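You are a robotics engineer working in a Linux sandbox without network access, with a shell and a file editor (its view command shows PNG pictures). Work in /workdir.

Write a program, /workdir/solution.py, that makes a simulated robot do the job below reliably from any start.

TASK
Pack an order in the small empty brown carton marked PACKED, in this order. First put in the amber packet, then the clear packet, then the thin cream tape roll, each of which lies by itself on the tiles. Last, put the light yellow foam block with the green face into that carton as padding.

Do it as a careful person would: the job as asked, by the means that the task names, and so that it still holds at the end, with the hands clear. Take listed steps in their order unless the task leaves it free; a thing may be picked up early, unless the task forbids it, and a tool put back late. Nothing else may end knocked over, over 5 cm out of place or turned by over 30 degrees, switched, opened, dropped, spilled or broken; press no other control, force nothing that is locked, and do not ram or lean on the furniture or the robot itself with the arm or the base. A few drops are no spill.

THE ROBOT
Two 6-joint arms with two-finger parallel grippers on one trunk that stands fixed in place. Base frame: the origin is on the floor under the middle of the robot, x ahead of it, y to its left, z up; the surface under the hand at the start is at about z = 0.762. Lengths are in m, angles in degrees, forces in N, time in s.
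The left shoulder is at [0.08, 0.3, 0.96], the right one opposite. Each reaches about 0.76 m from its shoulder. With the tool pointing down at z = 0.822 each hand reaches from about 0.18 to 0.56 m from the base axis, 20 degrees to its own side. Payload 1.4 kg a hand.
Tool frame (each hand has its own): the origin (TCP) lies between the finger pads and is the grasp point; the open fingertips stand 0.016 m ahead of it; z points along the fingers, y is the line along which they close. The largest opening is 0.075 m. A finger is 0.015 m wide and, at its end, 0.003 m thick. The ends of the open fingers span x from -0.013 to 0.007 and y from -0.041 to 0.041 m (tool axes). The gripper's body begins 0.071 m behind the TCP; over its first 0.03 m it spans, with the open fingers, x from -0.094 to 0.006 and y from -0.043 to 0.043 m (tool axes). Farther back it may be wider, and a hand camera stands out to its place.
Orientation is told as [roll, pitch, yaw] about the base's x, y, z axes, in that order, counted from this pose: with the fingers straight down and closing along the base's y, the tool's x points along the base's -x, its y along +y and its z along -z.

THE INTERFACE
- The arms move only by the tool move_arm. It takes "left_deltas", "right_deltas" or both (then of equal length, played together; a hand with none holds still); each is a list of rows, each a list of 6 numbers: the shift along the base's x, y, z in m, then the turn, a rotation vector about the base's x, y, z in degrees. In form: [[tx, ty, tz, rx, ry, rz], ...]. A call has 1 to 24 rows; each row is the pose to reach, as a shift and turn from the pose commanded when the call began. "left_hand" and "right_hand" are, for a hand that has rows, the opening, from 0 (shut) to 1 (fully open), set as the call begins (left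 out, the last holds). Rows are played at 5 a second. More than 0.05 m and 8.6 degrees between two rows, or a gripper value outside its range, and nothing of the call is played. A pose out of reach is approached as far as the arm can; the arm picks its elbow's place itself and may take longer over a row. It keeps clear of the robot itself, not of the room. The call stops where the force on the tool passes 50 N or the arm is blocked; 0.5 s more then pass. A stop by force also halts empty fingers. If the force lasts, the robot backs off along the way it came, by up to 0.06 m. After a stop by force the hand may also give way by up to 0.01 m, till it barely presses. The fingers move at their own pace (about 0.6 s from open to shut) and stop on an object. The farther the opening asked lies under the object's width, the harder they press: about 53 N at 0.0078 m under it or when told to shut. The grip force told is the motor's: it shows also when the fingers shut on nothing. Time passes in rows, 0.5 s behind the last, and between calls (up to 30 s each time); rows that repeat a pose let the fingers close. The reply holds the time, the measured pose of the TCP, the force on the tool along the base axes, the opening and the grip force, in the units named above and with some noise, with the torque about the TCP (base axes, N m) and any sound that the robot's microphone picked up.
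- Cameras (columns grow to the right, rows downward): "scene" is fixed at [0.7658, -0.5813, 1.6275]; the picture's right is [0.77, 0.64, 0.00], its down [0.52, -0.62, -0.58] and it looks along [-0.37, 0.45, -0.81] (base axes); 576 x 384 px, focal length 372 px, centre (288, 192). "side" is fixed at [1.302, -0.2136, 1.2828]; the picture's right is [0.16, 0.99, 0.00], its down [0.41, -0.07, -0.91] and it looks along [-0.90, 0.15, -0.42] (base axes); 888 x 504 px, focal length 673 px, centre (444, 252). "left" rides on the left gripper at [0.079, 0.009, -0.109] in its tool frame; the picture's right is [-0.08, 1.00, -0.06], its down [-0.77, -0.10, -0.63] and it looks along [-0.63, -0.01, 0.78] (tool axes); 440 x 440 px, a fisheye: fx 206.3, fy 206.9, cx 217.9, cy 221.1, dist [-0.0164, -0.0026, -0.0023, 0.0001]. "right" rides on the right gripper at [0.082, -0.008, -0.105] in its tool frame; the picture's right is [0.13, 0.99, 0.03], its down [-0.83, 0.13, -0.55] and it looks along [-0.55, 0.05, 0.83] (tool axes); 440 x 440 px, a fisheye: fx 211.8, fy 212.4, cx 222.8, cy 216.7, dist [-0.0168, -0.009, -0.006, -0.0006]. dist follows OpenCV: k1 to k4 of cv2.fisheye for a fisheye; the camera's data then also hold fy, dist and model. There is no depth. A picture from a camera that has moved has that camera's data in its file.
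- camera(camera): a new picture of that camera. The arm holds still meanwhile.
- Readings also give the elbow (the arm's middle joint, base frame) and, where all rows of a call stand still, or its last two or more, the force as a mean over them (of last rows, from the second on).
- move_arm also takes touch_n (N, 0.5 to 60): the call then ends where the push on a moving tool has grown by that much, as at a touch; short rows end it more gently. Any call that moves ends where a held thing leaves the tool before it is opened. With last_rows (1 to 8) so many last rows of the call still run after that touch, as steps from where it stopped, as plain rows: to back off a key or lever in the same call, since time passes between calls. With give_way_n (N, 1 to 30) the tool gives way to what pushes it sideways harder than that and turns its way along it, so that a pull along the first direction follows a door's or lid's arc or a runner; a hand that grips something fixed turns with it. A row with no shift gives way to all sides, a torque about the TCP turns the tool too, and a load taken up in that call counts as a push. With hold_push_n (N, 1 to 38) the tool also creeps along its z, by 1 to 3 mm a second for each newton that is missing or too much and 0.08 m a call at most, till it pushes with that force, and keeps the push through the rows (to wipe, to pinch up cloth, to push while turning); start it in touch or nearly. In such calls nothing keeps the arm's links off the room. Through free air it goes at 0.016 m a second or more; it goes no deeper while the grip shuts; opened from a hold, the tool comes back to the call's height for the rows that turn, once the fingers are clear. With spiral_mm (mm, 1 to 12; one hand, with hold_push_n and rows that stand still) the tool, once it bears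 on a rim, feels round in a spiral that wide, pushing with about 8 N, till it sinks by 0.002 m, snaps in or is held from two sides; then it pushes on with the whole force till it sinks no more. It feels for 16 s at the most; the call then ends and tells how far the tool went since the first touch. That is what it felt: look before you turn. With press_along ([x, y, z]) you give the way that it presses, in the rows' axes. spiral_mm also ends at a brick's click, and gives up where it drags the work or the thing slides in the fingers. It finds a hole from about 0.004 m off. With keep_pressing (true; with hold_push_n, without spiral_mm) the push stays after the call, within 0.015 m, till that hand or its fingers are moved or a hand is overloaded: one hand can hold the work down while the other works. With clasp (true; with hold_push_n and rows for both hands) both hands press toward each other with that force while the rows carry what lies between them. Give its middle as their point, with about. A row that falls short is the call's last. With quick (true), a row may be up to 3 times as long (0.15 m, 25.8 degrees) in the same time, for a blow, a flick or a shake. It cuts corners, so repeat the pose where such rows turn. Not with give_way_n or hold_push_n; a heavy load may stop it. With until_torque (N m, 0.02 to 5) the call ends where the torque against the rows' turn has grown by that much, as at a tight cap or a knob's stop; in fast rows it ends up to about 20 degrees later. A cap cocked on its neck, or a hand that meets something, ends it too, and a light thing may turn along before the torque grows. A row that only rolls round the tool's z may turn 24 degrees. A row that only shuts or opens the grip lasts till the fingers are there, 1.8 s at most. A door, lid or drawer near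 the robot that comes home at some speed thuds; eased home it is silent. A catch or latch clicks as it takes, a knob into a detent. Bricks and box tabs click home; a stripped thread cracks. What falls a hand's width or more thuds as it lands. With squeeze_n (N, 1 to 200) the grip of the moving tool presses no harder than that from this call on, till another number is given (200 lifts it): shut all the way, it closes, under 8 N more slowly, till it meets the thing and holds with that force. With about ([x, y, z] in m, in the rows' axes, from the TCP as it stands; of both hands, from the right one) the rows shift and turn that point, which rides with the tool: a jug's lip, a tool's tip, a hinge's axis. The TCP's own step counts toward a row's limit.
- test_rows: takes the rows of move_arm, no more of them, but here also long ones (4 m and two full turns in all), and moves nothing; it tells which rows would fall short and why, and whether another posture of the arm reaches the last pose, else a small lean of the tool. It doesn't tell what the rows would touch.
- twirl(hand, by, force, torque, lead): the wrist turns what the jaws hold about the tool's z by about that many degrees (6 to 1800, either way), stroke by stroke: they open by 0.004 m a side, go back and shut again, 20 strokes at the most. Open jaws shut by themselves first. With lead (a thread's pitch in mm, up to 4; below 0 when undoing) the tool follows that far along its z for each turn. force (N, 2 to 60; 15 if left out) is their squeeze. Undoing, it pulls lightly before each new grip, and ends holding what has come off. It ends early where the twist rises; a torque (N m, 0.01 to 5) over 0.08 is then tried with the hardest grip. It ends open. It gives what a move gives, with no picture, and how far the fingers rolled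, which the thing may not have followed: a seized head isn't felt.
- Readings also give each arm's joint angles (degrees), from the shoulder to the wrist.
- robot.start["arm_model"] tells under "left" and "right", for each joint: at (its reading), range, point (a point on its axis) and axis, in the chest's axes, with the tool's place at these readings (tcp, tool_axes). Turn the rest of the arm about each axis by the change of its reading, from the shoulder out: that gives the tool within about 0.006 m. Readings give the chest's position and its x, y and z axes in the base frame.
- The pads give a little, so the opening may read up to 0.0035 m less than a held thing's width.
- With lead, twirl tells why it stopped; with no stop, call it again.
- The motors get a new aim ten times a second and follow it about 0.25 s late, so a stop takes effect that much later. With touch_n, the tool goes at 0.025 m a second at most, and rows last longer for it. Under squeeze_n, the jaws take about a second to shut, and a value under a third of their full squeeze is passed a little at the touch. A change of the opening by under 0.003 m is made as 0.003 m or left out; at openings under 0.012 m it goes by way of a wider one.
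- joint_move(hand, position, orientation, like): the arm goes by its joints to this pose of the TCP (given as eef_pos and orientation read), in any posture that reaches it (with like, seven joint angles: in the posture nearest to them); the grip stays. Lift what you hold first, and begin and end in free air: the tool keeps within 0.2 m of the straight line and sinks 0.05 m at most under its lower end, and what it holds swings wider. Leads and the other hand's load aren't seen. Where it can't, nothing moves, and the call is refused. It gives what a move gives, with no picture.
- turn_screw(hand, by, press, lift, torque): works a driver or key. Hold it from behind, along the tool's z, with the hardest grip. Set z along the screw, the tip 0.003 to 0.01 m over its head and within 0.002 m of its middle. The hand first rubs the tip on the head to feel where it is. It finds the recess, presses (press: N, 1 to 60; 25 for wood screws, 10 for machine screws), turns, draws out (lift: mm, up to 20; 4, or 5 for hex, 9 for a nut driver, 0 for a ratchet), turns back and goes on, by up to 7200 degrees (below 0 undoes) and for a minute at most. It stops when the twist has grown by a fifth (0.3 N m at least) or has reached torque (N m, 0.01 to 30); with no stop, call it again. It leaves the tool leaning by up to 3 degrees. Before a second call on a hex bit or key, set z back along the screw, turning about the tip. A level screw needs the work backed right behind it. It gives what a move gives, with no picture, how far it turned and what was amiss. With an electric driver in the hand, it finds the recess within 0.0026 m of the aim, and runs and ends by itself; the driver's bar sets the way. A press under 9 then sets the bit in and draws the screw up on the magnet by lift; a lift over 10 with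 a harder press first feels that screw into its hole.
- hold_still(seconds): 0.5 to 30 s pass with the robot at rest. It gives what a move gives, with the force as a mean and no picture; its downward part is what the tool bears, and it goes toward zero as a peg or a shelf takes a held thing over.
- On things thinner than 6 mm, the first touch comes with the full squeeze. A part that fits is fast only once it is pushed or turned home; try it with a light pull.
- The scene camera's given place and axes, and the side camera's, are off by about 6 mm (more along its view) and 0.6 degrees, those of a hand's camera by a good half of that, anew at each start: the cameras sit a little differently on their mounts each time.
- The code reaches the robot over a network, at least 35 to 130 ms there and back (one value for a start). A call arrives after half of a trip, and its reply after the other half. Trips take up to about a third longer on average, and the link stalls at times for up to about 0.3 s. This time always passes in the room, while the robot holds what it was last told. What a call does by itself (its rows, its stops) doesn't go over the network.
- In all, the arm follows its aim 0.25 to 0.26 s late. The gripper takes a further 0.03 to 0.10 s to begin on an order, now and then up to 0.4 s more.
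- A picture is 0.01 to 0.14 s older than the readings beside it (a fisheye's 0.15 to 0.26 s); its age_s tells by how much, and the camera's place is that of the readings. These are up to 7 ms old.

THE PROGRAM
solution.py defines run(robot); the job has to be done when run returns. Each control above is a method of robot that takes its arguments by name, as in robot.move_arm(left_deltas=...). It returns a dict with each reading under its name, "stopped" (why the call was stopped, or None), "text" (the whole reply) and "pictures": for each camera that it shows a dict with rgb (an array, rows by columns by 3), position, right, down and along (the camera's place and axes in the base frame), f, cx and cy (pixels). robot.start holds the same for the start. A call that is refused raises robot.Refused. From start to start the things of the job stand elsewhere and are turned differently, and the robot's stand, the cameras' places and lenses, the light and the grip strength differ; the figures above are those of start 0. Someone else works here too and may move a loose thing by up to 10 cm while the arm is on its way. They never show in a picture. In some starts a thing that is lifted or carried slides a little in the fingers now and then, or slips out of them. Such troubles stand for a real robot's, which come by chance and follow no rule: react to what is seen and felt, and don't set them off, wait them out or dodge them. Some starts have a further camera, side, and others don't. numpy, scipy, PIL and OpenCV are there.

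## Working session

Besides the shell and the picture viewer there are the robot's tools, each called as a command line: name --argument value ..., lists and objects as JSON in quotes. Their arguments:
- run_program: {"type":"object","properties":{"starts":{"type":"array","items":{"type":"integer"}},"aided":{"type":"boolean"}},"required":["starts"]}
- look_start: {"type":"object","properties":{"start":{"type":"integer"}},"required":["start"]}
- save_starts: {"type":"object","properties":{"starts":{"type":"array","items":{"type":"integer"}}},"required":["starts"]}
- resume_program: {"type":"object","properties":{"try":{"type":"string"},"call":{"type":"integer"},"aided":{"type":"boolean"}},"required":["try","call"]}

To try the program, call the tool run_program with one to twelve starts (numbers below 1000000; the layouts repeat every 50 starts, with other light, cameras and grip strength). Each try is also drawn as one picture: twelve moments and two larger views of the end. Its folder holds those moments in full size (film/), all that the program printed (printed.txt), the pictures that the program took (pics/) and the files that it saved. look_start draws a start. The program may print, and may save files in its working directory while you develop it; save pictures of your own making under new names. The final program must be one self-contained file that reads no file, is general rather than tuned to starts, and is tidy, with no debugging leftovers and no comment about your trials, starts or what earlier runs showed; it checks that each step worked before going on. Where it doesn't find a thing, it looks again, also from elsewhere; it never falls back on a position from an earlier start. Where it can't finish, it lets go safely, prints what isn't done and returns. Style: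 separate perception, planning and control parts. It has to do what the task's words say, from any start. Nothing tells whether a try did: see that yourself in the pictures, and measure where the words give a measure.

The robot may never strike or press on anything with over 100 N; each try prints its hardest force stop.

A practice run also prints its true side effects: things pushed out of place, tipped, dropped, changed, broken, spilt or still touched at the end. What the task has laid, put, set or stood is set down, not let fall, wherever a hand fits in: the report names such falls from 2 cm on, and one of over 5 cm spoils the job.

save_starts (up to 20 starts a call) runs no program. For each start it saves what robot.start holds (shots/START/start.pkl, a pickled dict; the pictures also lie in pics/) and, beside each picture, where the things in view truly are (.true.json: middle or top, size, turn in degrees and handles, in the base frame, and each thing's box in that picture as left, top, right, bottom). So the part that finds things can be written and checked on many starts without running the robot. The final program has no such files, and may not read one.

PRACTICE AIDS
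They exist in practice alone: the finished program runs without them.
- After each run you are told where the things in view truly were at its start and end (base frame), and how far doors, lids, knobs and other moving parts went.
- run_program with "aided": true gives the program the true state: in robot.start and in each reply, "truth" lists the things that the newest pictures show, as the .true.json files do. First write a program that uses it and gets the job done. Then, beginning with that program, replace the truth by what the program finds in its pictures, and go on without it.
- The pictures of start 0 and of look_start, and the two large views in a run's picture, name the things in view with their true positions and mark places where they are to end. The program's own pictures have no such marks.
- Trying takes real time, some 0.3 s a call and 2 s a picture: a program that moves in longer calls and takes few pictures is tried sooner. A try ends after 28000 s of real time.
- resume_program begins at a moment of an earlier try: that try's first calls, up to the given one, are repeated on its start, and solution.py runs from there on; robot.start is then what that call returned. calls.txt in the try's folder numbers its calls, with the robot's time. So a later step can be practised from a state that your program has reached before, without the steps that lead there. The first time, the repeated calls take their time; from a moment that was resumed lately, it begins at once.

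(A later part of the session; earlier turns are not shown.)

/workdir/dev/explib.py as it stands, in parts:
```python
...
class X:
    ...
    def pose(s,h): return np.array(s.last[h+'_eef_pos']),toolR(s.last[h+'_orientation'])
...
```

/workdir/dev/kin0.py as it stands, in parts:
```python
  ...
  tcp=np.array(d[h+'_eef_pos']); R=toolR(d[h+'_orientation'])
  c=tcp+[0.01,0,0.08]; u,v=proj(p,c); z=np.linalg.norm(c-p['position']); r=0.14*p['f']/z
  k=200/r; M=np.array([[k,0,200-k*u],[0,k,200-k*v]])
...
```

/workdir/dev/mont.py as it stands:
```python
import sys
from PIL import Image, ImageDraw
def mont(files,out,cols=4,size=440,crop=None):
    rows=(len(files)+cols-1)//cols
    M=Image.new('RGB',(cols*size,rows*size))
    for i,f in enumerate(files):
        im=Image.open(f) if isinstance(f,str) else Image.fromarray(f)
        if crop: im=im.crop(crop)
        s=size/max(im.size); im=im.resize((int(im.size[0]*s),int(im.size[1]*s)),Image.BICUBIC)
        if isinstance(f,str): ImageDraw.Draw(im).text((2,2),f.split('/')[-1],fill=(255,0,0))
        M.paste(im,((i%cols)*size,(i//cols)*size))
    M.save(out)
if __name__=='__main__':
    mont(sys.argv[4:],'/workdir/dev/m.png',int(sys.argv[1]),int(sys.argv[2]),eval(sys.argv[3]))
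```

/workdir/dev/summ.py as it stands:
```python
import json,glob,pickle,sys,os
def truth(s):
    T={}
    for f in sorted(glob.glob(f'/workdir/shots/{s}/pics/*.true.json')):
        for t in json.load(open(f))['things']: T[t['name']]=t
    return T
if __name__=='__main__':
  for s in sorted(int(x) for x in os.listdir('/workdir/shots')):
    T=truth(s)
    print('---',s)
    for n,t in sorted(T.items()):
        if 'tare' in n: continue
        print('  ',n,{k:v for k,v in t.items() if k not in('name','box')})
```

```bash
cd /workdir; ls runs; for r in runs/*_start2 runs/*_start3; do sed 's/; the commanded.*//; s/ None \[\]//; s/the force on the tool changed by as much as was asked/TOUCH/' $r/printed.txt | cut -c1-200 | grep -v " err " | head -$([ ${r: -1} = 2 ] && echo 80 || echo 22); done; python3 dev/mont.py 7 260 "(90,70,350,330)" $(ls runs/*_start[23]/pics/*png | grep -v /000)
```

```text
002_start0
003_start2
003_start3
table 0.755 tip contact at 0.771
rel [0, 0, -0.066] 5 t 7.9 left [0.3823 0.1724 0.7713]  F [2.1, -2.5, 0.4] w 0.0749 0.0 stopped in row 10 (left hand): TOUCH
rel [0, 0, 0.003] 6 t 8.8 left [0.3819 0.1722 0.7715]  F [3.0, -2.0, -0.5] w 0.075 0.2
rel [0, 0, 0] 7 t 9.8 left [0.3817 0.1721 0.7716]  F [2.3, -1.4, -1.2] w 0.0502 0.3
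rel [0, 0, 0] 8 t 15.5 left [0.3817 0.1726 0.7715]  F [2.6, -0.8, 0.0] w 0.0403 1.1
rel [0, 0, 0] 9 t 17.1 left [0.381  0.1735 0.7719]  F [1.6, 0.0, -0.3] w 0.0305 1.0
rel [0, 0, 0.07] 10 t 18.7 left [0.3771 0.1759 0.837 ]  F [-0.4, -0.4, -2.2] w 0.0305 0.6
{'name': 'clear tab packet', 'centre': [0.382, 0.177, 0.824], 'corners': [[0.422, 0.139, 0.824], [0.402, 0.232, 0.82], [0.337, 0.202, 0.823], [0.357, 0.134, 0.823]], 'top_z': 0.838}
rel [0, 0, -0.068] 12 t 20.7 left [0.382  0.1731 0.7794]  F [-1.0, 0.8, 1.2] w 0.0305 0.1
rel [0, 0, 0] 13 t 21.9 left [0.3818 0.1734 0.7775]  F [0.3, -0.5, 0.4] w 0.075 0.0
rel [0, 0, 0.08] 14 t 23.6 left [0.3776 0.176  0.8493]  F [-0.5, 0.6, -1.5] w 0.075 0.1
{'name': 'clear tab packet', 'centre': [0.386, 0.175, 0.761], 'corners': [[0.428, 0.134, 0.761], [0.404, 0.233, 0.763], [0.339, 0.203, 0.759], [0.361, 0.129, 0.757]], 'top_z': 0.773}
rel [0, 0, -0.066] 20 t 30.2 left [0.5184 0.2479 0.778 ]  F [-0.8, -0.3, 0.1] w 0.075 0.1 stopped in row 9 (left hand): TOUCH
rel [0, 0, 0.003] 21 t 31.0 left [0.5185 0.248  0.7782]  F [0.1, 0.0, -0.1] w 0.075 0.0
rel [0, 0, 0] 22 t 36.7 left [0.5188 0.248  0.7787]  F [1.0, -0.1, -0.5] w 0.0048 4.4
rel [0, 0, 0] 23 t 38.3 left [0.5188 0.248  0.7787]  F [0.2, -0.3, 0.0] w 0.0049 5.2
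rel [0, 0, 0.07] 24 t 40.0 left [0.5133 0.2491 0.8401]  F [3.6, -0.7, -3.8] w 0.0046 3.1
{'name': 'amber tab packet', 'centre': [0.522, 0.247, 0.821], 'corners': [[0.557, 0.285, 0.823], [0.494, 0.282, 0.834], [0.487, 0.219, 0.826], [0.54, 0.198, 0.824]], 'top_z': 0.836}
rel [0, 0, -0.068] 26 t 42.0 left [0.5192 0.2482 0.788 ]  F [-2.9, 0.1, 1.9] w 0.0046 3.1
rel [0, 0, 0] 27 t 43.4 left [0.5191 0.2483 0.7865]  F [-2.2, 0.2, 1.8] w 0.075 0.1
rel [0, 0, 0.08] 28 t 45.1 left [0.516  0.2491 0.8542]  F [-0.7, 0.1, -2.3] w 0.075 0.1
{'name': 'amber tab packet', 'centre': [0.528, 0.248, 0.764], 'corners': [[0.563, 0.291, 0.767], [0.496, 0.287, 0.764], [0.488, 0.217, 0.765], [0.555, 0.199, 0.764]], 'top_z': 0.775}
rel [0, 0, -0.066] 35 t 54.6 right [0.3492 0.0169 0.8147]  F [-3.4, -3.6, -0.4] w 0.038 0.1 stopped in row 2 (right hand): TOUCH
rel [0, 0, 0.003] 36 t 55.4 right [0.3488 0.0166 0.8158]  F [-1.0, -1.5, -0.9] w 0.038 0.0
rel [0, 0, 0] 37 t 58.3 right [0.349  0.0181 0.8172]  F [-0.6, -0.4, -0.4] w 0.0 0.1
rel [0, 0, 0.07] 38 t 59.9 right [0.3483 0.0177 0.879 ]  F [1.8, 0.6, -2.2] w 0.0 0.0
{'name': 'spare tape roll', 'centre': [0.388, 0.005, 0.762], 'size': [0.093, 0.093, 0.014], 'yaw': -84.0, 'tilt': 0, 'foot_top_z': [0.755, 0.769]}
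rel [0, 0, -0.068] 40 t 62.0 right [0.3512 0.0217 0.8286]  F [2.1, 2.1, 2.7] w 0.0 0.0
rel [0, 0, 0] 41 t 63.0 right [0.3504 0.0212 0.8263]  F [3.1, 3.3, 1.0] w 0.038 0.1
rel [0, 0, 0.08] 42 t 64.6 right [0.3494 0.0199 0.8941]  F [-0.8, -1.4, -2.5] w 0.038 0.1
{'name': 'spare tape roll', 'centre': [0.388, 0.005, 0.762], 'size': [0.093, 0.093, 0.014], 'yaw': -84.0, 'tilt': 0, 'foot_top_z': [0.755, 0.769]}
rel [0, 0, 0] 49 t 70.7 right [ 0.4096 -0.1329  0.7808]  F [-1.7, -0.8, 1.7] w 0.055 4.9 stopped in row 1 (right hand): the held thing left the tool
rel [0, 0, 0] 50 t 71.4 right [ 0.41   -0.1326  0.7812]  F [0.0, 0.2, 0.8] w 0.0484 6.6 stopped in row 1 (right hand): the held thing left the tool
rel [0, 0, 0] 51 t 72.3 right [ 0.4096 -0.1325  0.7813]  F [-0.2, -0.1, 0.6] w 0.043 8.1 stopped in row 1 (right hand): the held thing left the tool
rel [0, 0, 0.07] 52 t 74.0 right [ 0.4056 -0.1345  0.8434]  F [0.1, -0.6, -1.1] w 0.0428 7.4
{'name': 'sponge', 'centre': [0.408, -0.139, 0.83], 'size': [0.095, 0.065, 0.032], 'yaw': 57.0, 'tilt': 2, 'foot_top_z': [0.812, 0.848]}
rel [0, 0, -0.068] 54 t 76.0 right [ 0.4115 -0.1318  0.7886]  F [-1.9, -0.8, 2.0] w 0.0428 7.2
rel [0, 0, 0] 55 t 77.0 right [ 0.4111 -0.1314  0.7887]  F [-2.1, -1.3, 2.6] w 0.0748 0.0
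rel [0, 0, 0.08] 56 t 78.7 right [ 0.4077 -0.1335  0.8543]  F [-0.6, -1.2, -3.2] w 0.0748 0.1
{'name': 'sponge', 'centre': [0.414, -0.136, 0.771], 'size': [0.095, 0.065, 0.032], 'yaw': 58.0, 'tilt': 0, 'foot_top_z': [0.755, 0.787]}
table 0.758 tip contact at 0.774
rel [0, 0, -0.066] 5 t 7.5 left [0.3399 0.085  0.7754]  F [-1.2, 0.9, -0.4] w 0.0749 0.0 stopped in row 10 (left hand): TOUCH
rel [0, 0, 0.003] 6 t 8.3 left [0.3396 0.0848 0.7758]  F [1.2, -2.1, -1.0] w 0.0749 0.1
rel [0, 0, 0] 7 t 9.3 left [0.3395 0.0847 0.7756]  F [0.3, -0.8, -1.0] w 0.05 0.3
rel [0, 0, 0] 8 t 14.8 left [0.3397 0.0849 0.7756]  F [2.3, -1.8, 0.4] w 0.0403 1.0
rel [0, 0, 0] 9 t 15.8 left [0.3397 0.0848 0.7756]  F [1.8, -1.7, 0.1] w 0.0283 1.5
rel [0, 0, 0.07] 10 t 17.3 left [0.3366 0.0871 0.8413]  F [-0.6, 0.7, -3.4] w 0.028 0.1
{'name': 'clear tab packet', 'centre': [0.342, 0.095, 0.765], 'corners': [[0.38, 0.053, 0.768], [0.365, 0.151, 0.766], [0.298, 0.124, 0.764], [0.313, 0.05, 0.762]], 'top_z': 0.777}
rel [0, 0, -0.068] 12 t 19.3 left [0.3407 0.0836 0.7836]  F [2.1, -2.8, 2.2] w 0.028 0.0
rel [0, 0, 0] 13 t 20.2 left [0.3399 0.0841 0.7823]  F [0.6, -0.9, 0.6] w 0.0749 0.1
rel [0, 0, 0.08] 14 t 21.8 left [0.337  0.0866 0.8532]  F [0.1, -0.2, -1.8] w 0.0749 0.0
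{'name': 'clear tab packet', 'centre': [0.339, 0.095, 0.764], 'corners': [[0.376, 0.048, 0.768], [0.364, 0.151, 0.762], [0.296, 0.127, 0.763], [0.309, 0.05, 0.763]], 'top_z': 0.774}
rel [0, 0, -0.066] 20 t 27.5 left [0.4909 0.1071 0.7868]  F [-0.4, 0.5, -0.5] w 0.0749 0.2 stopped in row 7 (left hand): TOUCH
rel [0, 0, 0.003] 21 t 28.3 left [0.4897 0.1075 0.7869]  F [2.5, -0.9, -3.1] w 0.0749 0.0
rel [0, 0, 0] 22 t 33.4 left [0.4903 0.1078 0.7876]  F [-1.9, 1.3, -0.9] w 0.0 40.1
rel [0, 0, 0] 23 t 35.0 left [0.4903 0.1078 0.7877]  F [-0.7, 0.5, -1.4] w 0.0 39.9
rel [0, 0, 0.07] 24 t 36.6 left [0.4906 0.1083 0.8534]  F [-1.8, 0.2, -2.9] w 0.0 40.1
{'name': 'amber tab packet', 'centre': [0.495, 0.105, 0.764], 'corners': [[0.541, 0.144, 0.767], [0.474, 0.156, 0.762], [0.445, 0.078, 0.763], [0.508, 0.045, 0.763]], 'top_z': 0.776}
rel [0, 0, -0.068] 26 t 38.4 left [0.4947 0.1052 0.8021]  F [-0.5, 0.0, 2.3] w 0.0 39.5
rel [0, 0, 0] 27 t 39.5 left [0.4935 0.1057 0.7988]  F [1.0, 0.6, 1.1] w 0.0749 0.1
rel [0, 0, 0.08] 28 t 41.1 left [0.4899 0.1081 0.8654]  F [-2.1, 1.5, -3.1] w 0.0749 0.1
{'name': 'amber tab packet', 'centre': [0.495, 0.105, 0.764], 'corners': [[0.541, 0.144, 0.767], [0.474, 0.156, 0.762], [0.445, 0.078, 0.763], [0.508, 0.045, 0.763]], 'top_z': 0.776}
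```

View /workdir/dev/m.png

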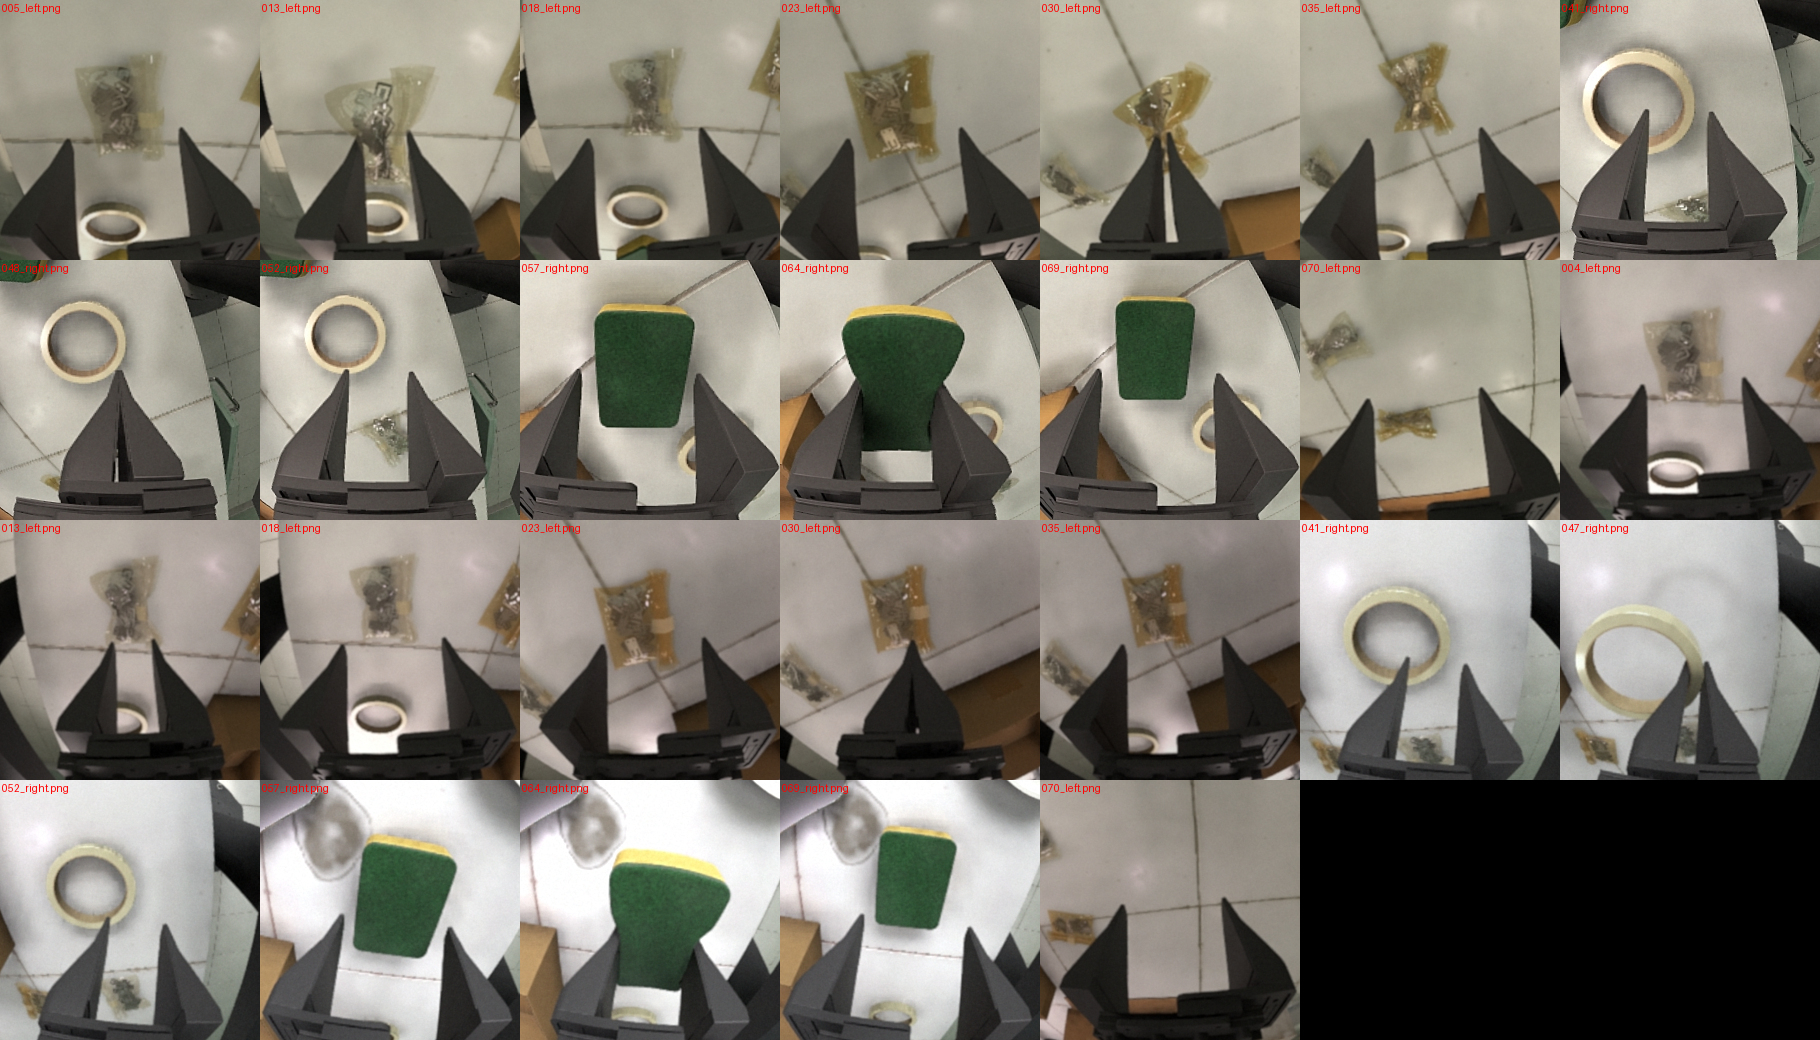

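```bash
mkdir -p /workdir/src; cd /workdir/src; cat > a_common.py <<'E'
"""Pack the amber packet, the clear packet, the tape roll and the foam block into the carton.

Parts: geometry and sizes, perception, planning, control, and the job that ties them together.
Lengths are in m and angles in degrees, in the robot's base frame unless told otherwise.
"""
import itertools
from dataclasses import dataclass, field, replace

import cv2
import numpy as np
from scipy import ndimage, optimize
from scipy.spatial.transform import Rotation

# ======================================================================================
# Geometry and sizes
# ======================================================================================

HANDS = ("left", "right")
UP = np.array([0.0, 0.0, 1.0])
TOOL_DOWN = np.diag([-1.0, 1.0, -1.0])
MAX_OPENING = 0.075
FINGERTIP = 0.016

AMBER, CLEAR, ROLL, FOAM = "amber packet", "clear packet", "tape roll", "foam block"
ORDER = (AMBER, CLEAR, ROLL, FOAM)
PACKETS = (AMBER, CLEAR)
SIZE = {AMBER: (0.100, 0.066, 0.017), CLEAR: (0.100, 0.066, 0.017),
        ROLL: (0.093, 0.093, 0.014), FOAM: (0.095, 0.065, 0.032)}
ROLL_WALL = 0.009
CARTON_SIZE = (0.27, 0.21, 0.10)


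def turn(vector):
    """Rotation matrices of rotation vectors."""
    return Rotation.from_rotvec(vector, degrees=True).as_matrix()


def turn_vector(matrix):
    return Rotation.from_matrix(matrix).as_rotvec(degrees=True)


def turn_about(axis, angle):
    """Rotation matrices about the base axis with this index."""
    return turn(np.multiply.outer(angle, np.eye(3)[axis]))


def heading(angle):
    """Level unit vectors at these angles from the base's x."""
    angle = np.radians(angle)
    return np.stack([np.cos(angle), np.sin(angle), np.zeros_like(angle)], -1)


def bearing(vector):
    return np.degrees(np.arctan2(vector[..., 1], vector[..., 0]))


def wrap(angle, period=360.0):
    return (angle + period / 2) % period - period / 2


def unit(vectors):
    return vectors / np.maximum(np.linalg.norm(vectors, axis=-1, keepdims=True), 1e-12)


def level_distance(a, b):
    return np.linalg.norm((np.asarray(a) - b)[..., :2], axis=-1)


def box_corners(xs, ys, zs):
    return np.array(list(itertools.product(xs, ys, zs)))


def gripper_blocks(opening):
    """The gripper as blocks of eight corners each, in the tool frame."""
    blocks = [box_corners((-0.094, 0.006), (-0.048, 0.048), (-0.056, -0.082)),
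              box_corners((-0.094, -0.014), (-0.030, 0.030), (-0.082, -0.105)),
              box_corners((-0.073, -0.015), (-0.029, 0.029), (-0.105, -0.200))]
    for side in (-1, 1):
        pad = side * opening / 2
        finger = box_corners((-0.013, 0.007), (pad, pad + side * 0.003), (FINGERTIP, FINGERTIP))
        finger[1::2] = box_corners((-0.045, 0.007), (pad, pad + side * 0.024), (-0.050,))
        slide = box_corners((-0.094, 0.007), (pad, pad + side * 0.027), (-0.050, -0.071))
        blocks += [finger, slide]
    return blocks


@dataclass(frozen=True, eq=False)
class Pose:
    """A place and the axes there, as the columns of a matrix."""
    place: np.ndarray
    axes: np.ndarray

    def to_base(self, points):
        return self.place + np.asarray(points) @ self.axes.T

    def to_local(self, points):
        return (np.asarray(points) - self.place) @ self.axes

    def shifted(self, shift):
        return Pose(self.place + shift, self.axes)

    def turned(self, rotation, pivot):
        return Pose(pivot + rotation @ (self.place - pivot), rotation @ self.axes)


E
cat > b_view.py <<'E'
# ======================================================================================
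# Perception
# ======================================================================================

class View:
    """A picture with its camera; that of a hand also knows its tool and what the gripper hides."""

    def __init__(self, picture, tool=None, opening=MAX_OPENING):
        self.rgb = np.ascontiguousarray(picture["rgb"], dtype=np.uint8)
        axes = np.array([picture["right"], picture["down"], picture["along"]], float).T
        self.pose = Pose(np.array(picture["position"], float), turn(turn_vector(axes)))
        self.focal = np.array([picture["f"], picture.get("fy", picture["f"])], float)
        self.centre = np.array([picture["cx"], picture["cy"]], float)
        self.fisheye = picture.get("model") == "fisheye"
        self.dist = np.array(picture.get("dist", np.zeros(4)), float)
        self.tool = tool
        self.colour = np.log(self.rgb.astype(np.float32) + 10)
        self.usable = self._usable_pixels(opening)

    def _bend(self, angle):
        return angle * np.polyval([*self.dist[3::-1], 1.0], angle ** 2)

    def pixels(self, points):
        """Where points of the room lie in the picture."""
        local = self.pose.to_local(points)
        if not self.fisheye:
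            return self.centre + self.focal * local[..., :2] / np.maximum(local[..., 2:], 1e-3)
        radius = np.linalg.norm(local[..., :2], axis=-1, keepdims=True)
        angle = np.minimum(np.arctan2(radius, local[..., 2:]), 1.4)
        return self.centre + self.focal * unit(local[..., :2]) * self._bend(angle)

    def rays(self, pixels):
        """Unit directions in which these pixels look."""
        flat = (np.asarray(pixels, float) - self.centre) / self.focal
        radius = np.linalg.norm(flat, axis=-1, keepdims=True)
        angles = np.linspace(0, 1.25, 126)
        angle = np.interp(radius, self._bend(angles), angles) if self.fisheye else np.arctan(radius)
        return np.concatenate([unit(flat) * np.sin(angle), np.cos(angle)], -1) @ self.pose.axes.T

    def on_level(self, pixels, z):
        """Where the rays of these pixels meet the level plane at height z."""
        rays = self.rays(pixels)
        return self.pose.place + rays * (z - self.pose.place[2]) / np.minimum(rays[..., 2:], -1e-3)

    def silhouette(self, blocks):
        """Mask of the pixels that convex blocks, each given by its corners, cover."""
        mask = np.zeros(self.rgb.shape[:2], np.uint8)
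        for corners in blocks:
            points = (corners[:, None] + corners[None]).reshape(-1, 3) / 2
            outline = np.clip(self.pixels(points), -3000, 3000).round().astype(np.int32)
            cv2.fillConvexPoly(mask, cv2.convexHull(outline), 1)
        return mask > 0

    def _usable_pixels(self, opening):
        usable = np.ones(self.rgb.shape[:2], bool)
        if self.fisheye:
            rows, columns = np.indices(usable.shape)
            usable = np.hypot(columns - self.centre[0], rows - self.centre[1]) < 0.48 * min(usable.shape)
        if self.tool is not None:
            blocks = [self.tool.to_base(block) for block in gripper_blocks(opening)]
            usable &= ~grown(self.silhouette(blocks), 7)
        return usable

    def correct(self, rotation):
        """Turn a hand's camera and its tool about the TCP, whose reading is good."""
        self.pose = self.pose.turned(rotation, self.tool.place)
        self.tool = self.tool.turned(rotation, self.tool.place)


def disc(radius):
    return cv2.getStructuringElement(cv2.MORPH_ELLIPSE, (2 * round(radius) + 1,) * 2)


def grown(mask, radius):
    return cv2.dilate(mask.astype(np.uint8), disc(radius)) > 0


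def shrunk(mask, radius):
    return ~grown(~mask, radius)


def blurred(image, sigma):
    return cv2.GaussianBlur(np.asarray(image, np.float32), (0, 0), sigma)


def sample(image, pixels):
    """Values of an image between its pixels; zero outside it."""
    image = np.asarray(image, np.float32)
    if image.ndim == 3:
        return np.stack([sample(image[..., i], pixels) for i in range(image.shape[2])], -1)
    return ndimage.map_coordinates(image, [pixels[..., 1], pixels[..., 0]], order=1)


# ---- The tile joints as a spirit level ----

def edge_points(view):
    """Rays to the picture's straight edges, the normals of their planes of sight, and weights."""
    grey = blurred(view.colour.mean(-1), 1.2)
    dy, dx = np.gradient(grey)
    xx, xy, yy = (blurred(product, 2.5) for product in (dx * dx, dx * dy, dy * dy))
    straight = np.hypot(xx - yy, 2 * xy) / (xx + yy + 1e-9)
    angle = np.arctan2(2 * xy, xx - yy) / 2
    slope = np.abs(dx * np.cos(angle) + dy * np.sin(angle))
    rows, columns = np.nonzero(shrunk(view.usable, 3) & (slope > 0.006) & (straight > 0.6))
    pixels = np.stack([columns, rows], -1).astype(float)
    across = np.stack([np.cos(angle[rows, columns]), np.sin(angle[rows, columns])], -1)
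    here = slope[rows, columns]
    crest = (here >= sample(slope, pixels + across)) & (here >= sample(slope, pixels - across))
    pixels, across = pixels[crest], across[crest]
    rays = view.rays(pixels)
    normals = unit(np.cross(rays, view.rays(pixels + across[:, ::-1] * (1, -1))))
    return rays, normals, np.minimum(here[crest] / 0.02, 1.0)


def line_support(edges, direction, blur):
    """How well the edge points line up into long lines that run along a nearly level direction."""
    rays, normals, weights = edges
    side = unit(np.cross(direction, UP))
    weights = weights * np.exp(-(normals @ direction / 0.15) ** 2)
    position = np.degrees(np.arctan2(rays @ side, rays @ np.cross(direction, side))) / 0.2 + 900
    index = position.astype(int)
    share = position - index
    counts = np.bincount(index, weights * (1 - share), 1802) + np.bincount(index + 1, weights * share, 1802)
    return np.sum(ndimage.gaussian_filter1d(counts, blur / 0.2) ** 1.5)


def tile_axes(view, yaws, tilts):
    """The axes of the tile grid as this camera's given pose makes them appear, and their support."""
    edges = edge_points(view)
    support = np.array([[[line_support(edges, unit(heading(yaw + quarter) + np.tan(np.radians(tilt)) * UP), 0.5)
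                          for tilt in tilts] for quarter in (0, 90)] for yaw in yaws])
    best = support.max(2).sum(1).argmax()
    rise_x, rise_y = np.asarray(tilts)[support[best].argmax(1)]
    coarse = turn_about(2, yaws[best]) @ turn([rise_y, -rise_x, 0.0])

    def misfit(change):
        axes = coarse @ turn(change)
        return -line_support(edges, axes[:, 0], 0.3) - line_support(edges, axes[:, 1], 0.3)

    simplex = np.vstack([np.zeros(3), 0.7 * np.eye(3)])
    fit = optimize.minimize(misfit, np.zeros(3), method="Nelder-Mead",
                            options=dict(initial_simplex=simplex, xatol=0.03, fatol=1.0))
    return coarse @ turn(fit.x), -fit.fun / (2 * np.median(support) + 1.0)


E
cd ../dev; cat > lib.py <<'E'
import glob,sys,os,pickle,json,time
for _f in sorted(glob.glob('/workdir/src/[a-y]_*.py')):
    exec(compile(open(_f).read(),_f,'exec'))
from summ import truth
from mont import mont
np.set_printoptions(precision=1,suppress=True,linewidth=200)
def toolpose(o,h): return Pose(np.array(o[h+'_eef_pos']),Rotation.from_euler('xyz',o[h+'_orientation'],degrees=True).as_matrix()@TOOL_DOWN)
def startviews(s):
    d=pickle.load(open(f'/workdir/shots/{s}/start.pkl','rb'))
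    return {c:View(p,toolpose(d,c) if c in HANDS else None) for c,p in d['pictures'].items()}
def shots(): return sorted(int(x) for x in os.listdir('/workdir/shots'))
def tyaw(t):
    if 'yaw' in t: return t['yaw']
    c=np.array(t['corners']); a=c[1]-c[0]+c[2]-c[3]; b=c[2]-c[1]+c[3]-c[0]
    if np.hypot(*b[:2])>np.hypot(*a[:2]): a=b
    return np.degrees(np.arctan2(a[1],a[0]))
TN={AMBER:'amber tab packet',CLEAR:'clear tab packet',ROLL:'spare tape roll',FOAM:'sponge'}
def poly(im,v,P,col,k=1,closed=True):
    P=np.asarray(P); Q=np.roll(P,-1,0)
    if not closed: P,Q=P[:-1],Q[:-1]
    P=np.concatenate([np.linspace(a,b,8) for a,b in zip(P,Q)])
    cv2.polylines(im,[(np.clip((v.pixels(P)+.5)*k-.5,-3000,3000)*16).astype(np.int32)],False,col,1,cv2.LINE_AA,4)
def drawtruth(v,T,k=1,im=None,col=(255,0,0)):
    im=cv2.resize(v.rgb,None,fx=k,fy=k,interpolation=cv2.INTER_CUBIC) if im is None else im
    z0=T['dispatch carton']['foot_top_z'][0]
    for n,sz,z in [('dispatch carton',CARTON_SIZE,.1),('dispatch carton',CARTON_SIZE,0),('sponge',SIZE[FOAM],.032),(TN[AMBER],SIZE[AMBER],.005),(TN[CLEAR],SIZE[AMBER],.005),(TN[ROLL],None,.014)]:
        if n not in T: continue
        t=T[n]; P=Pose(np.r_[t['centre'][:2],z0+z],turn_about(2,tyaw(t)))
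        L=heading(np.arange(0,360,15.))*.0465 if sz is None else np.array([[1,1,0],[1,-1,0],[-1,-1,0],[-1,1,0]])*sz/2
        poly(im,v,P.to_base(L),col,k)
    return im
E
cat > t_level.py <<'E'
from lib import *
tiles=[]
for s in shots():
    V=startviews(s); T=truth(s); o=f'{s} '
    t0=time.time()
    for c in ('scene','side'):
        A,q=tile_axes(V[c],np.arange(-45,45.),[0.]); o+=f'{c} {turn_vector(A)} {q:.1f} | '
        if c=='scene': yaw=bearing(A[:,0])
    for h in HANDS:
        v=V[h]; A,q=tile_axes(v,yaw+np.arange(-9,10.),np.arange(-9,10.)); E=turn_about(2,yaw)@A.T
        o+=f'{h} {turn_vector(E)} {q:.1f} | '
        v.correct(E); im=drawtruth(v,T); im[~v.usable]//=2; im[~v.usable,2]+=40; tiles.append(im)
    f=T.get('carton flap'); print(o,'%.1fs'%(time.time()-t0))
mont(tiles[:12],'m.png',4,440)
E
python3 t_level.py
```

```text
0 scene [ 1.5  1.  -5.3] 9.8 | side [  2.3 -22.9 -16.4] 4.7 | left [-0.6 -1.7  4.9] 1.9 | right [-0.6 -3.9  0.1] 1.7 |  0.8s
1 scene [ 2.1  1.3 -0.5] 10.2 | side [-0.5  0.1  0.9] 2.9 | left [-1.4 -0.1  1. ] 1.7 | right [-1.3 -3.1 -4. ] 1.6 |  0.7s
2 scene [ 0.4 -1.9  6.6] 3.6 | side [ 0.8 -1.3  5.5] 1.4 | left [-0.3 -0.6 -1.5] 1.6 | right [-0.3 -0.  -1.1] 2.3 |  0.7s
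3 scene [ 0.8 -0.1 -2.9] 9.9 | side [ 1.   0.1 -3.5] 3.2 | left [ 1.6 -0.2 -3.2] 1.9 | right [-3.6 -3.5  2.1] 1.5 |  0.7s
4 scene [ 0.5  0.8 -1.9] 3.4 | side [ 1.   0.3 -3.2] 1.5 | left [ 0.8  1.8 -2.5] 1.7 | right [ 0.7 -4.4  0.4] 1.5 |  0.7s
5 scene [-0.2  0.5 -0. ] 10.0 | side [ 0.1  0.1 -0.5] 1.6 | left [-0.5  1.1 -1.2] 1.7 | right [-1.3 -2.2  2.1] 1.5 |  0.7s
6 scene [ 1.2  1.3 -0.7] 6.6 | side [ 0.3  0.9 -2.2] 2.7 | left [ 1.1 -5.5  3.4] 2.2 | right [ 2.  -4.  -1.2] 1.5 |  0.7s
7 scene [ 0.2  0.1 -7.4] 4.5 | side [ 0.8 -0.8 -7.2] 1.4 | left [-0.1 -2.8  2.1] 1.9 | right [-1.3 -8.6 -2.8] 1.7 |  0.7s
8 scene [ 4.2  1.7 -7.9] 7.1 | side [ 1.1  0.4 -8. ] 1.7 | left [-0.6  3.5 -1.4] 1.7 | right [ 1.9 -1.4  0.2] 1.8 |  0.7s
9 scene [ 0.4 -0.1 -3.4] 4.5 | side [  0.5 -15.7  -6.7] 2.3 | left [ 2.2 -1.1  1.1] 1.7 | right [-0.7 -2.4 -0. ] 1.7 |  0.7s
10 scene [ 0.6  1.  -4.4] 7.7 | side [-5.9 -0.7 -5.9] 2.1 | left [-0.8  6.8  1.5] 1.9 | right [ 0.4 -4.8 -5.9] 1.9 |  0.7s
11 scene [ 0.9  0.1 -1.5] 6.5 | side [ 0.2 -2.1 -2.6] 4.3 | left [ 1.  -1.6  5.7] 1.8 | right [ 2.9 -1.6 -7.9] 2.0 |  0.7s
12 scene [ 0.5 -0.5 -1.3] 3.1 | side [-0.8  1.7 -6.4] 1.4 | left [-0.2 -1.3 -0.4] 1.7 | right [-0.7 -1.3  0. ] 1.4 |  0.7s
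13 scene [ 0.4 -0.9 -0.5] 9.5 | side [ 0.1 -3.5 -0.6] 2.8 | left [-2.3  1.2 -1.2] 1.7 | right [-1.5 -3.3  5. ] 1.7 |  0.7s
14 scene [ 0.2 -1.4  0. ] 3.9 | side [ 0.2  0.1 -0.9] 2.3 | left [-26.   -1.   -5.3] 2.7 | right [ 3.4 -1.1 -2.4] 2.2 |  0.8s
15 scene [-0.7 -0.2  5. ] 3.2 | side [0.4 0.6 5.4] 3.4 | left [ 1.2 -1.3 -3.3] 1.8 | right [-1.7  2.  -0.2] 1.7 |  0.7s
16 scene [ 0.8 -0.3 -2.5] 8.7 | side [ 1.9  1.  -4.3] 1.6 | left [-1.1  3.6 -3.2] 1.8 | right [-4.9  1.9  1.8] 1.8 |  0.7s
17 scene [-0.1  0.1 -2.4] 12.1 | side [ 0.7 -0.4 -2.5] 2.6 | left [ 1.  -1.9 -1.5] 1.8 | right [2.5 0.7 0.1] 1.3 |  0.7s
18 scene [ 1.2 -1.4  3.3] 7.0 | side [-6.2  1.   6.7] 1.8 | left [-0.3  1.5 -3.4] 1.8 | right [ 3.4 -5.2  2.2] 1.4 |  0.7s
19 scene [-0.2  0.2  1.2] 4.1 | side [0.7 0.  1.2] 1.7 | left [-1.9 -0.2  0.6] 1.7 | right [-0.5  0.8  4.1] 1.7 |  0.7s
```

View /workdir/dev/m.png

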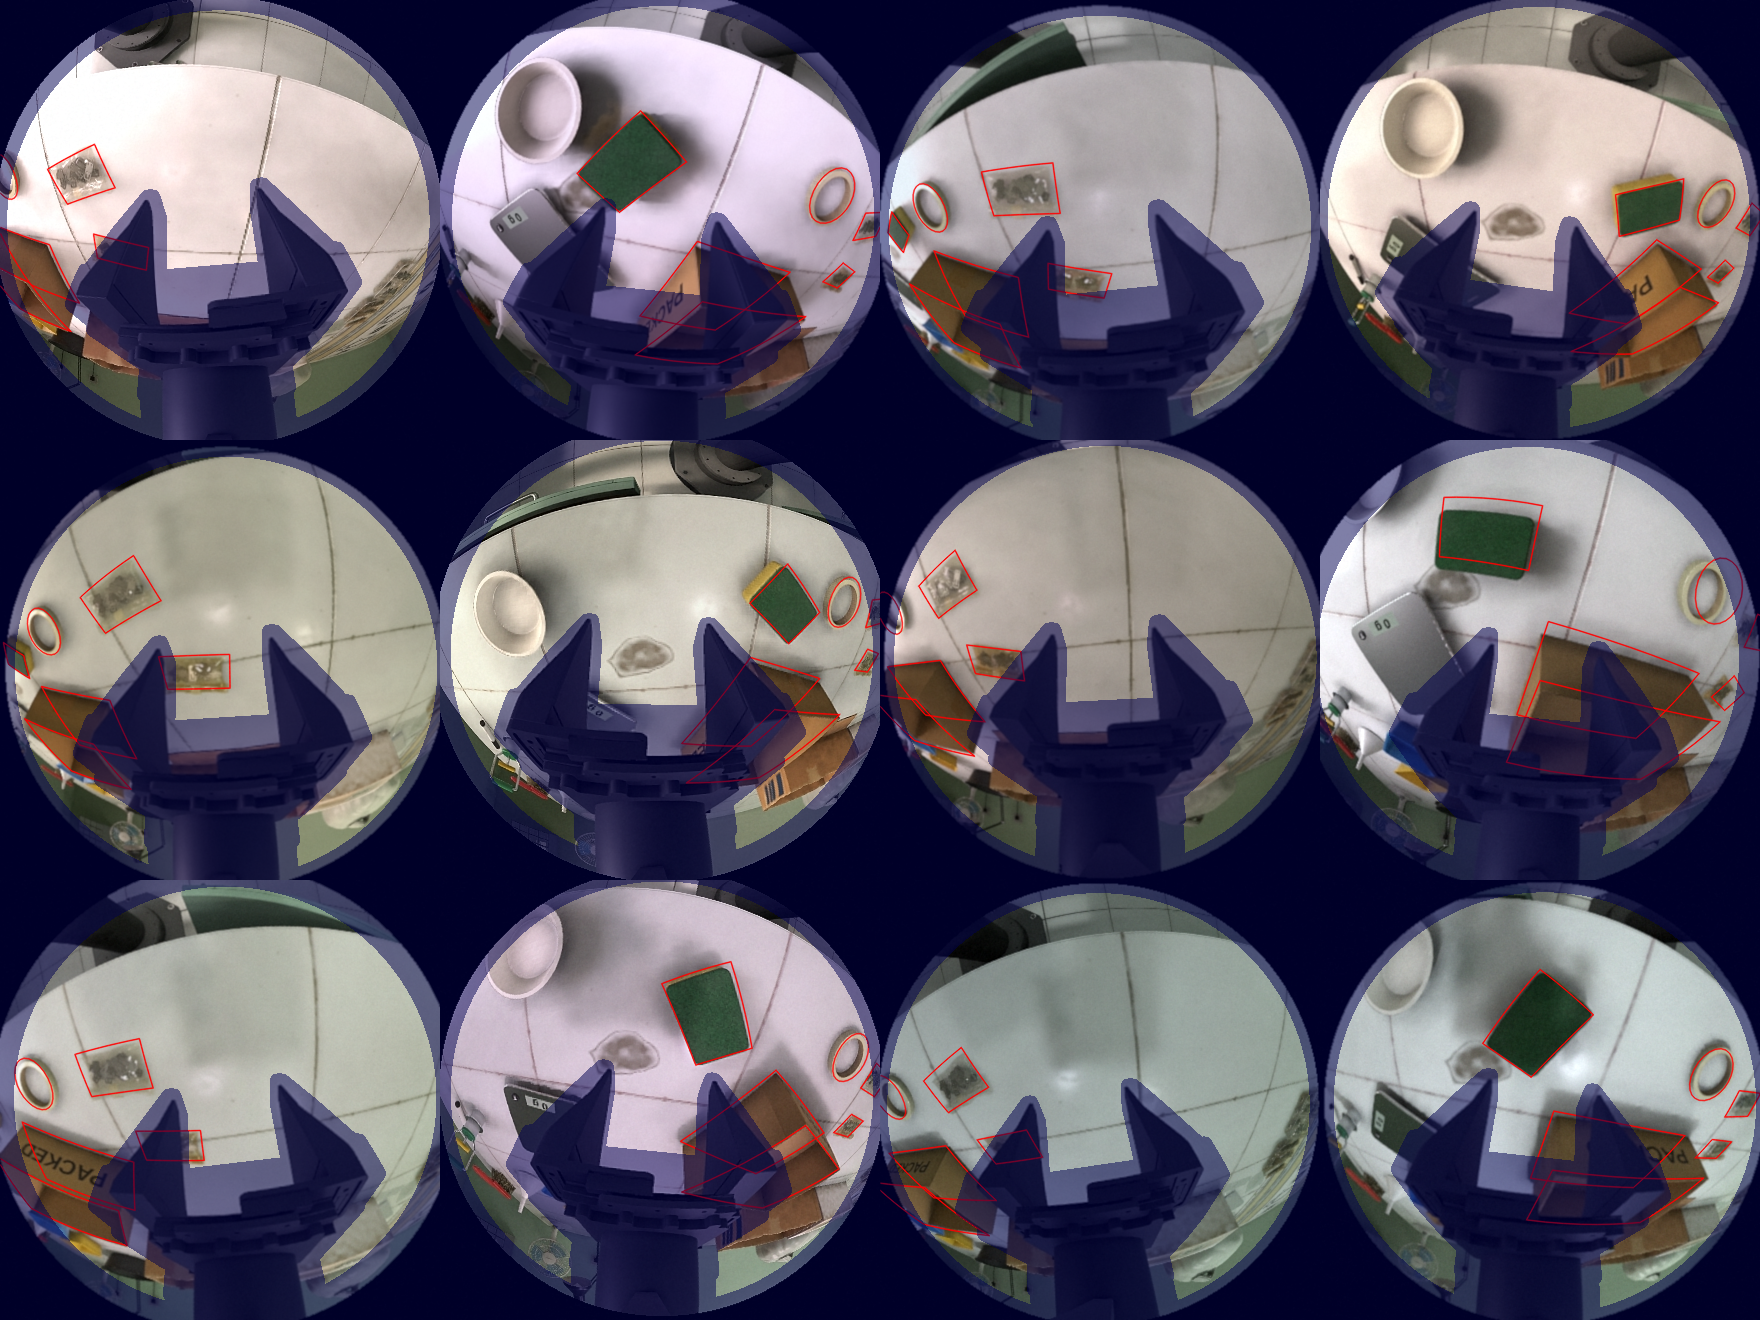

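```bash
cd /workdir/src; python3 - <<'E'
s=open('b_view.py').read()
open('b_view.py','w').write(s[:s.index('# ---- The tile joints')])
E
cat > c_level.py <<'E'
# ---- The tile joints as a spirit level and compass ----

def joint_points(view):
    """Pixels on thin dark lines over an even ground, and the direction across the line at each."""
    colour = blurred(view.colour, 1.2)
    grey = colour.mean(-1)
    dy, dx = np.gradient(grey)
    xx, xy, yy = (blurred(product, 3.0) for product in (dx * dx, dx * dy, dy * dy))
    straight = np.hypot(xx - yy, 2 * xy) > 0.35 * (xx + yy)
    rows, columns = np.nonzero(shrunk(view.usable, 3) & straight & (grey < blurred(grey, 3.0)))
    angle = np.arctan2(2 * xy, xx - yy)[rows, columns] / 2
    pixels = np.stack([columns, rows], -1).astype(float)
    across = np.stack([np.cos(angle), np.sin(angle)], -1)
    before, here, after = (sample(grey, pixels + step * across) for step in (-1, 0, 1))
    one_side, other_side = (sample(colour, pixels + step * across) for step in (-5, 5))
    depth = np.minimum(one_side.mean(-1), other_side.mean(-1)) - here
    even = np.abs(one_side - other_side).max(-1) < 0.08 + 0.5 * depth
    keep = (here < before) & (here < after) & (depth > 0.02) & even
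    offset = (before - after)[keep] / (2 * (before + after - 2 * here)[keep])
    return pixels[keep] + offset[:, None] * across[keep], across[keep]


def joint_lines(view):
    """The straight joints, each as the normal of its plane of sight and that normal's covariance."""
    pixels, across = joint_points(view)
    if len(pixels) < 40:
        return []
    rays = view.rays(pixels)
    normals = unit(np.cross(rays, view.rays(pixels + across[:, ::-1] * (1, -1))))
    first, second = np.random.default_rng(0).integers(len(rays), size=(2, 100000))
    planes = unit(np.cross(rays[first], rays[second]))
    agreement = np.minimum(*(np.abs(np.sum(planes * normals[end], -1)) for end in (first, second)))
    planes = planes[(agreement > 0.995) & (np.linalg.norm(pixels[first] - pixels[second], axis=-1) > 20)][:1500]
    pixel = 1 / view.focal.mean()

    def members(plane):
        return (np.abs(plane @ rays.T) < 1.3 * pixel) & (np.abs(plane @ normals.T) > 0.97)

    votes = members(planes)
    free = np.ones(len(rays), bool)
    lines = []
    for _ in range(min(24, len(planes))):
        on_line = votes[votes[:, free].sum(1).argmax()] & free
        if on_line.sum() < 25:
            break
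        for _ in range(3):
            spread, axes = np.linalg.eigh(rays[on_line].T @ rays[on_line])
            on_line |= members(axes[:, 0]) & free
        free &= ~on_line
        lines.append((axes[:, 0], (3 * pixel) ** 2 * (axes[:, 1:] / spread[1:]) @ axes[:, 1:].T))
    return lines


def line_misses(lines, grid_axes):
    """By how many standard deviations each line misses the grid's first and second direction."""
    normals, covariances = (np.array(part) for part in zip(*lines))
    directions = grid_axes[..., :2]
    variance = np.einsum("...ik,nij,...jk->...nk", directions, covariances, directions)
    return normals @ directions / np.sqrt(variance + np.radians(0.3) ** 2)


def grid_misfit(lines, grid_axes):
    misses = np.min(line_misses(lines, grid_axes) ** 2, -1)
    return np.sum(misses / (1 + misses / 9), -1)


def tile_heading(views):
    """The heading of the tile grid as the fixed cameras see it, or None."""
    lines = [line for view in views for line in joint_lines(view)]
    if len(lines) < 3:
        return None
    headings = np.arange(-45, 45, 0.1)
    misfit = ndimage.gaussian_filter1d(grid_misfit(lines, turn_about(2, headings)), 4, mode="wrap")
    return headings[misfit.argmin()]


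def hand_skew(view, grid_heading, expected, spread):
    """The rotation vector from a hand's read axes to its true ones, and its covariance.

    It is the turn that lays the joints in the hand's picture level and along the tile grid;
    expected and spread (a covariance) tell what is known beforehand.
    """
    lines = joint_lines(view)
    if grid_heading is None or not lines:
        return expected, spread
    weight = np.linalg.inv(spread)

    def grid_axes(skew):
        return turn(-skew) @ turn_about(2, grid_heading)

    skew = np.asarray(expected, float)
    for steps in (np.arange(-10, 10.1, 1.0), np.arange(-1, 1.01, 0.2)):
        trials = skew + box_corners(steps, steps, steps)
        surprise = np.einsum("ni,ij,nj->n", trials - expected, weight, trials - expected)
        skew = trials[np.argmin(grid_misfit(lines, grid_axes(trials)) + surprise)]
    misses = line_misses(lines, grid_axes(skew))
    slopes = ((line_misses(lines, grid_axes(skew + 0.1 * np.eye(3))) - misses) / 0.1)[:, np.abs(misses) < 2.5]
    return skew, np.linalg.inv(weight + slopes @ slopes.T)


E
cd ../dev; cat > t_level.py <<'E'
from lib import *
tiles=[]
for s in shots():
    V=startviews(s); T=truth(s); o=f'{s} '
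    t0=time.time()
    yaw=tile_heading([V['scene']]); o+='%.1f %s '%(yaw,np.round(tile_heading([V['side']]) or 99,1))
    for h in HANDS:
        v=V[h]; px,_=joint_points(v); n=len(joint_lines(v)); e,C=hand_skew(v,yaw,np.zeros(3),np.eye(3)*16)
        o+=f'{h} {e} sd {np.sqrt(np.diag(C))} {n} | '
        v.correct(turn(e)); im=drawtruth(v,T); p=px.round().astype(int); im[p[:,1],p[:,0]]=(0,0,255)
        if h=='right' or s in(14,10): tiles.append(im[:330])
    print(o,'%.1fs'%(time.time()-t0))
cv2.imwrite('m.png',np.vstack([np.hstack(tiles[i:i+4]) for i in (3,7,11,15)])[...,::-1])
E
python3 t_level.py
```

```text
0 -4.7 -4.6 left [-0.8 -1.4  5.4] sd [0.5 0.4 0.3] 10 | right [-0.4 -1.8  0.8] sd [0.8 0.9 0.5] 6 |  0.8s
1 0.8 1.1 left [-1.4  0.6  2. ] sd [0.3 0.5 0.3] 9 | right [-0.8  0.2 -2. ] sd [0.6 0.7 0.4] 11 |  0.9s
2 7.3 6.9 left [ 0.2 -0.  -0.4] sd [0.7 0.5 0.3] 6 | right [-0.8  1.8 -0.6] sd [0.6 0.8 0.6] 8 |  0.8s
3 -2.3 -2.1 left [ 1.8 -0.  -2.6] sd [0.7 0.4 0.3] 6 | right [0.4 1.2 2.2] sd [0.9 1.  0.4] 6 |  0.7s
4 -1.6 -1.9 left [-0.2  2.6 -2.4] sd [0.4 0.4 0.3] 6 | right [ 0.2 -2.6  0.2] sd [0.8 0.7 0.6] 6 |  0.9s
5 -0.3 -0.4 left [-0.4  1.8 -1.4] sd [0.5 0.4 0.3] 11 | right [-0.4 -0.4  2.4] sd [0.6 0.8 0.5] 8 |  0.7s
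6 -1.5 -1.5 left [ 1.2 -5.2  2.6] sd [0.6 0.4 0.3] 5 | right [ 1.  -2.2 -2.6] sd [0.7 0.6 0.3] 8 |  0.7s
7 -7.0 -7.0 left [-0.2 -2.4  2.6] sd [0.5 0.4 0.2] 12 | right [-0.  -3.8 -1. ] sd [0.8 1.2 0.5] 7 |  0.8s
8 -5.4 -6.0 left [-0.4  3.8  0.8] sd [0.5 0.5 0.4] 9 | right [ 2.  -1.   2.6] sd [0.5 0.6 0.2] 7 |  0.8s
9 -3.4 -3.8 left [ 2.  -0.6  1. ] sd [0.3 0.4 0.3] 10 | right [-1.  -2.  -0.4] sd [1.1 1.7 0.8] 5 |  0.7s
10 -4.1 -5.0 left [-0.6  7.6  1.8] sd [0.5 0.5 0.3] 5 | right [-0.8 -2.6 -3. ] sd [0.4 1.1 0.4] 9 |  0.7s
11 -1.3 -2.0 left [ 0.8 -1.   5.8] sd [0.6 0.4 0.4] 6 | right [ 0.6  0.2 -6.2] sd [0.7 0.7 0.5] 4 |  0.7s
12 -1.0 -0.9 left [-0.  -0.8 -0. ] sd [0.6 0.5 0.3] 5 | right [0.2 0.8 1. ] sd [1.  0.8 0.6] 7 |  0.7s
13 -0.2 -0.2 left [-2.   1.4 -1. ] sd [0.5 0.6 0.2] 7 | right [-1.4 -2.   5.4] sd [0.5 0.6 0.3] 8 |  0.7s
14 0.2 -0.7 left [ 2.6 -0.2 -1.8] sd [0.4 0.6 0.2] 12 | right [-2.  -0.6 -2.6] sd [0.5 0.5 0.2] 10 |  0.8s
15 5.2 5.7 left [ 1.  -1.2 -3. ] sd [0.5 0.4 0.2] 8 | right [-1.8  3.   0.2] sd [0.5 0.6 0.3] 9 |  0.8s
16 -1.7 -0.3 left [-0.8  3.8 -2.2] sd [0.7 0.4 0.3] 5 | right [-1.2  4.6  1.2] sd [0.9 0.9 0.6] 6 |  0.7s
17 -2.7 -2.5 left [ 2.  -0.2 -1. ] sd [0.7 0.4 0.3] 6 | right [1.4 3.  1.6] sd [0.8 0.7 0.6] 8 |  0.7s
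18 4.7 4.4 left [ 0.8  2.4 -1.6] sd [0.4 0.5 0.3] 7 | right [-1.2 -1.2  0.2] sd [0.7 0.6 0.4] 7 |  0.7s
19 1.5 1.9 left [-1.8  1.   1.2] sd [0.5 0.4 0.3] 5 | right [0.4 1.  4.6] sd [0.4 0.6 0.4] 6 |  0.7s
```

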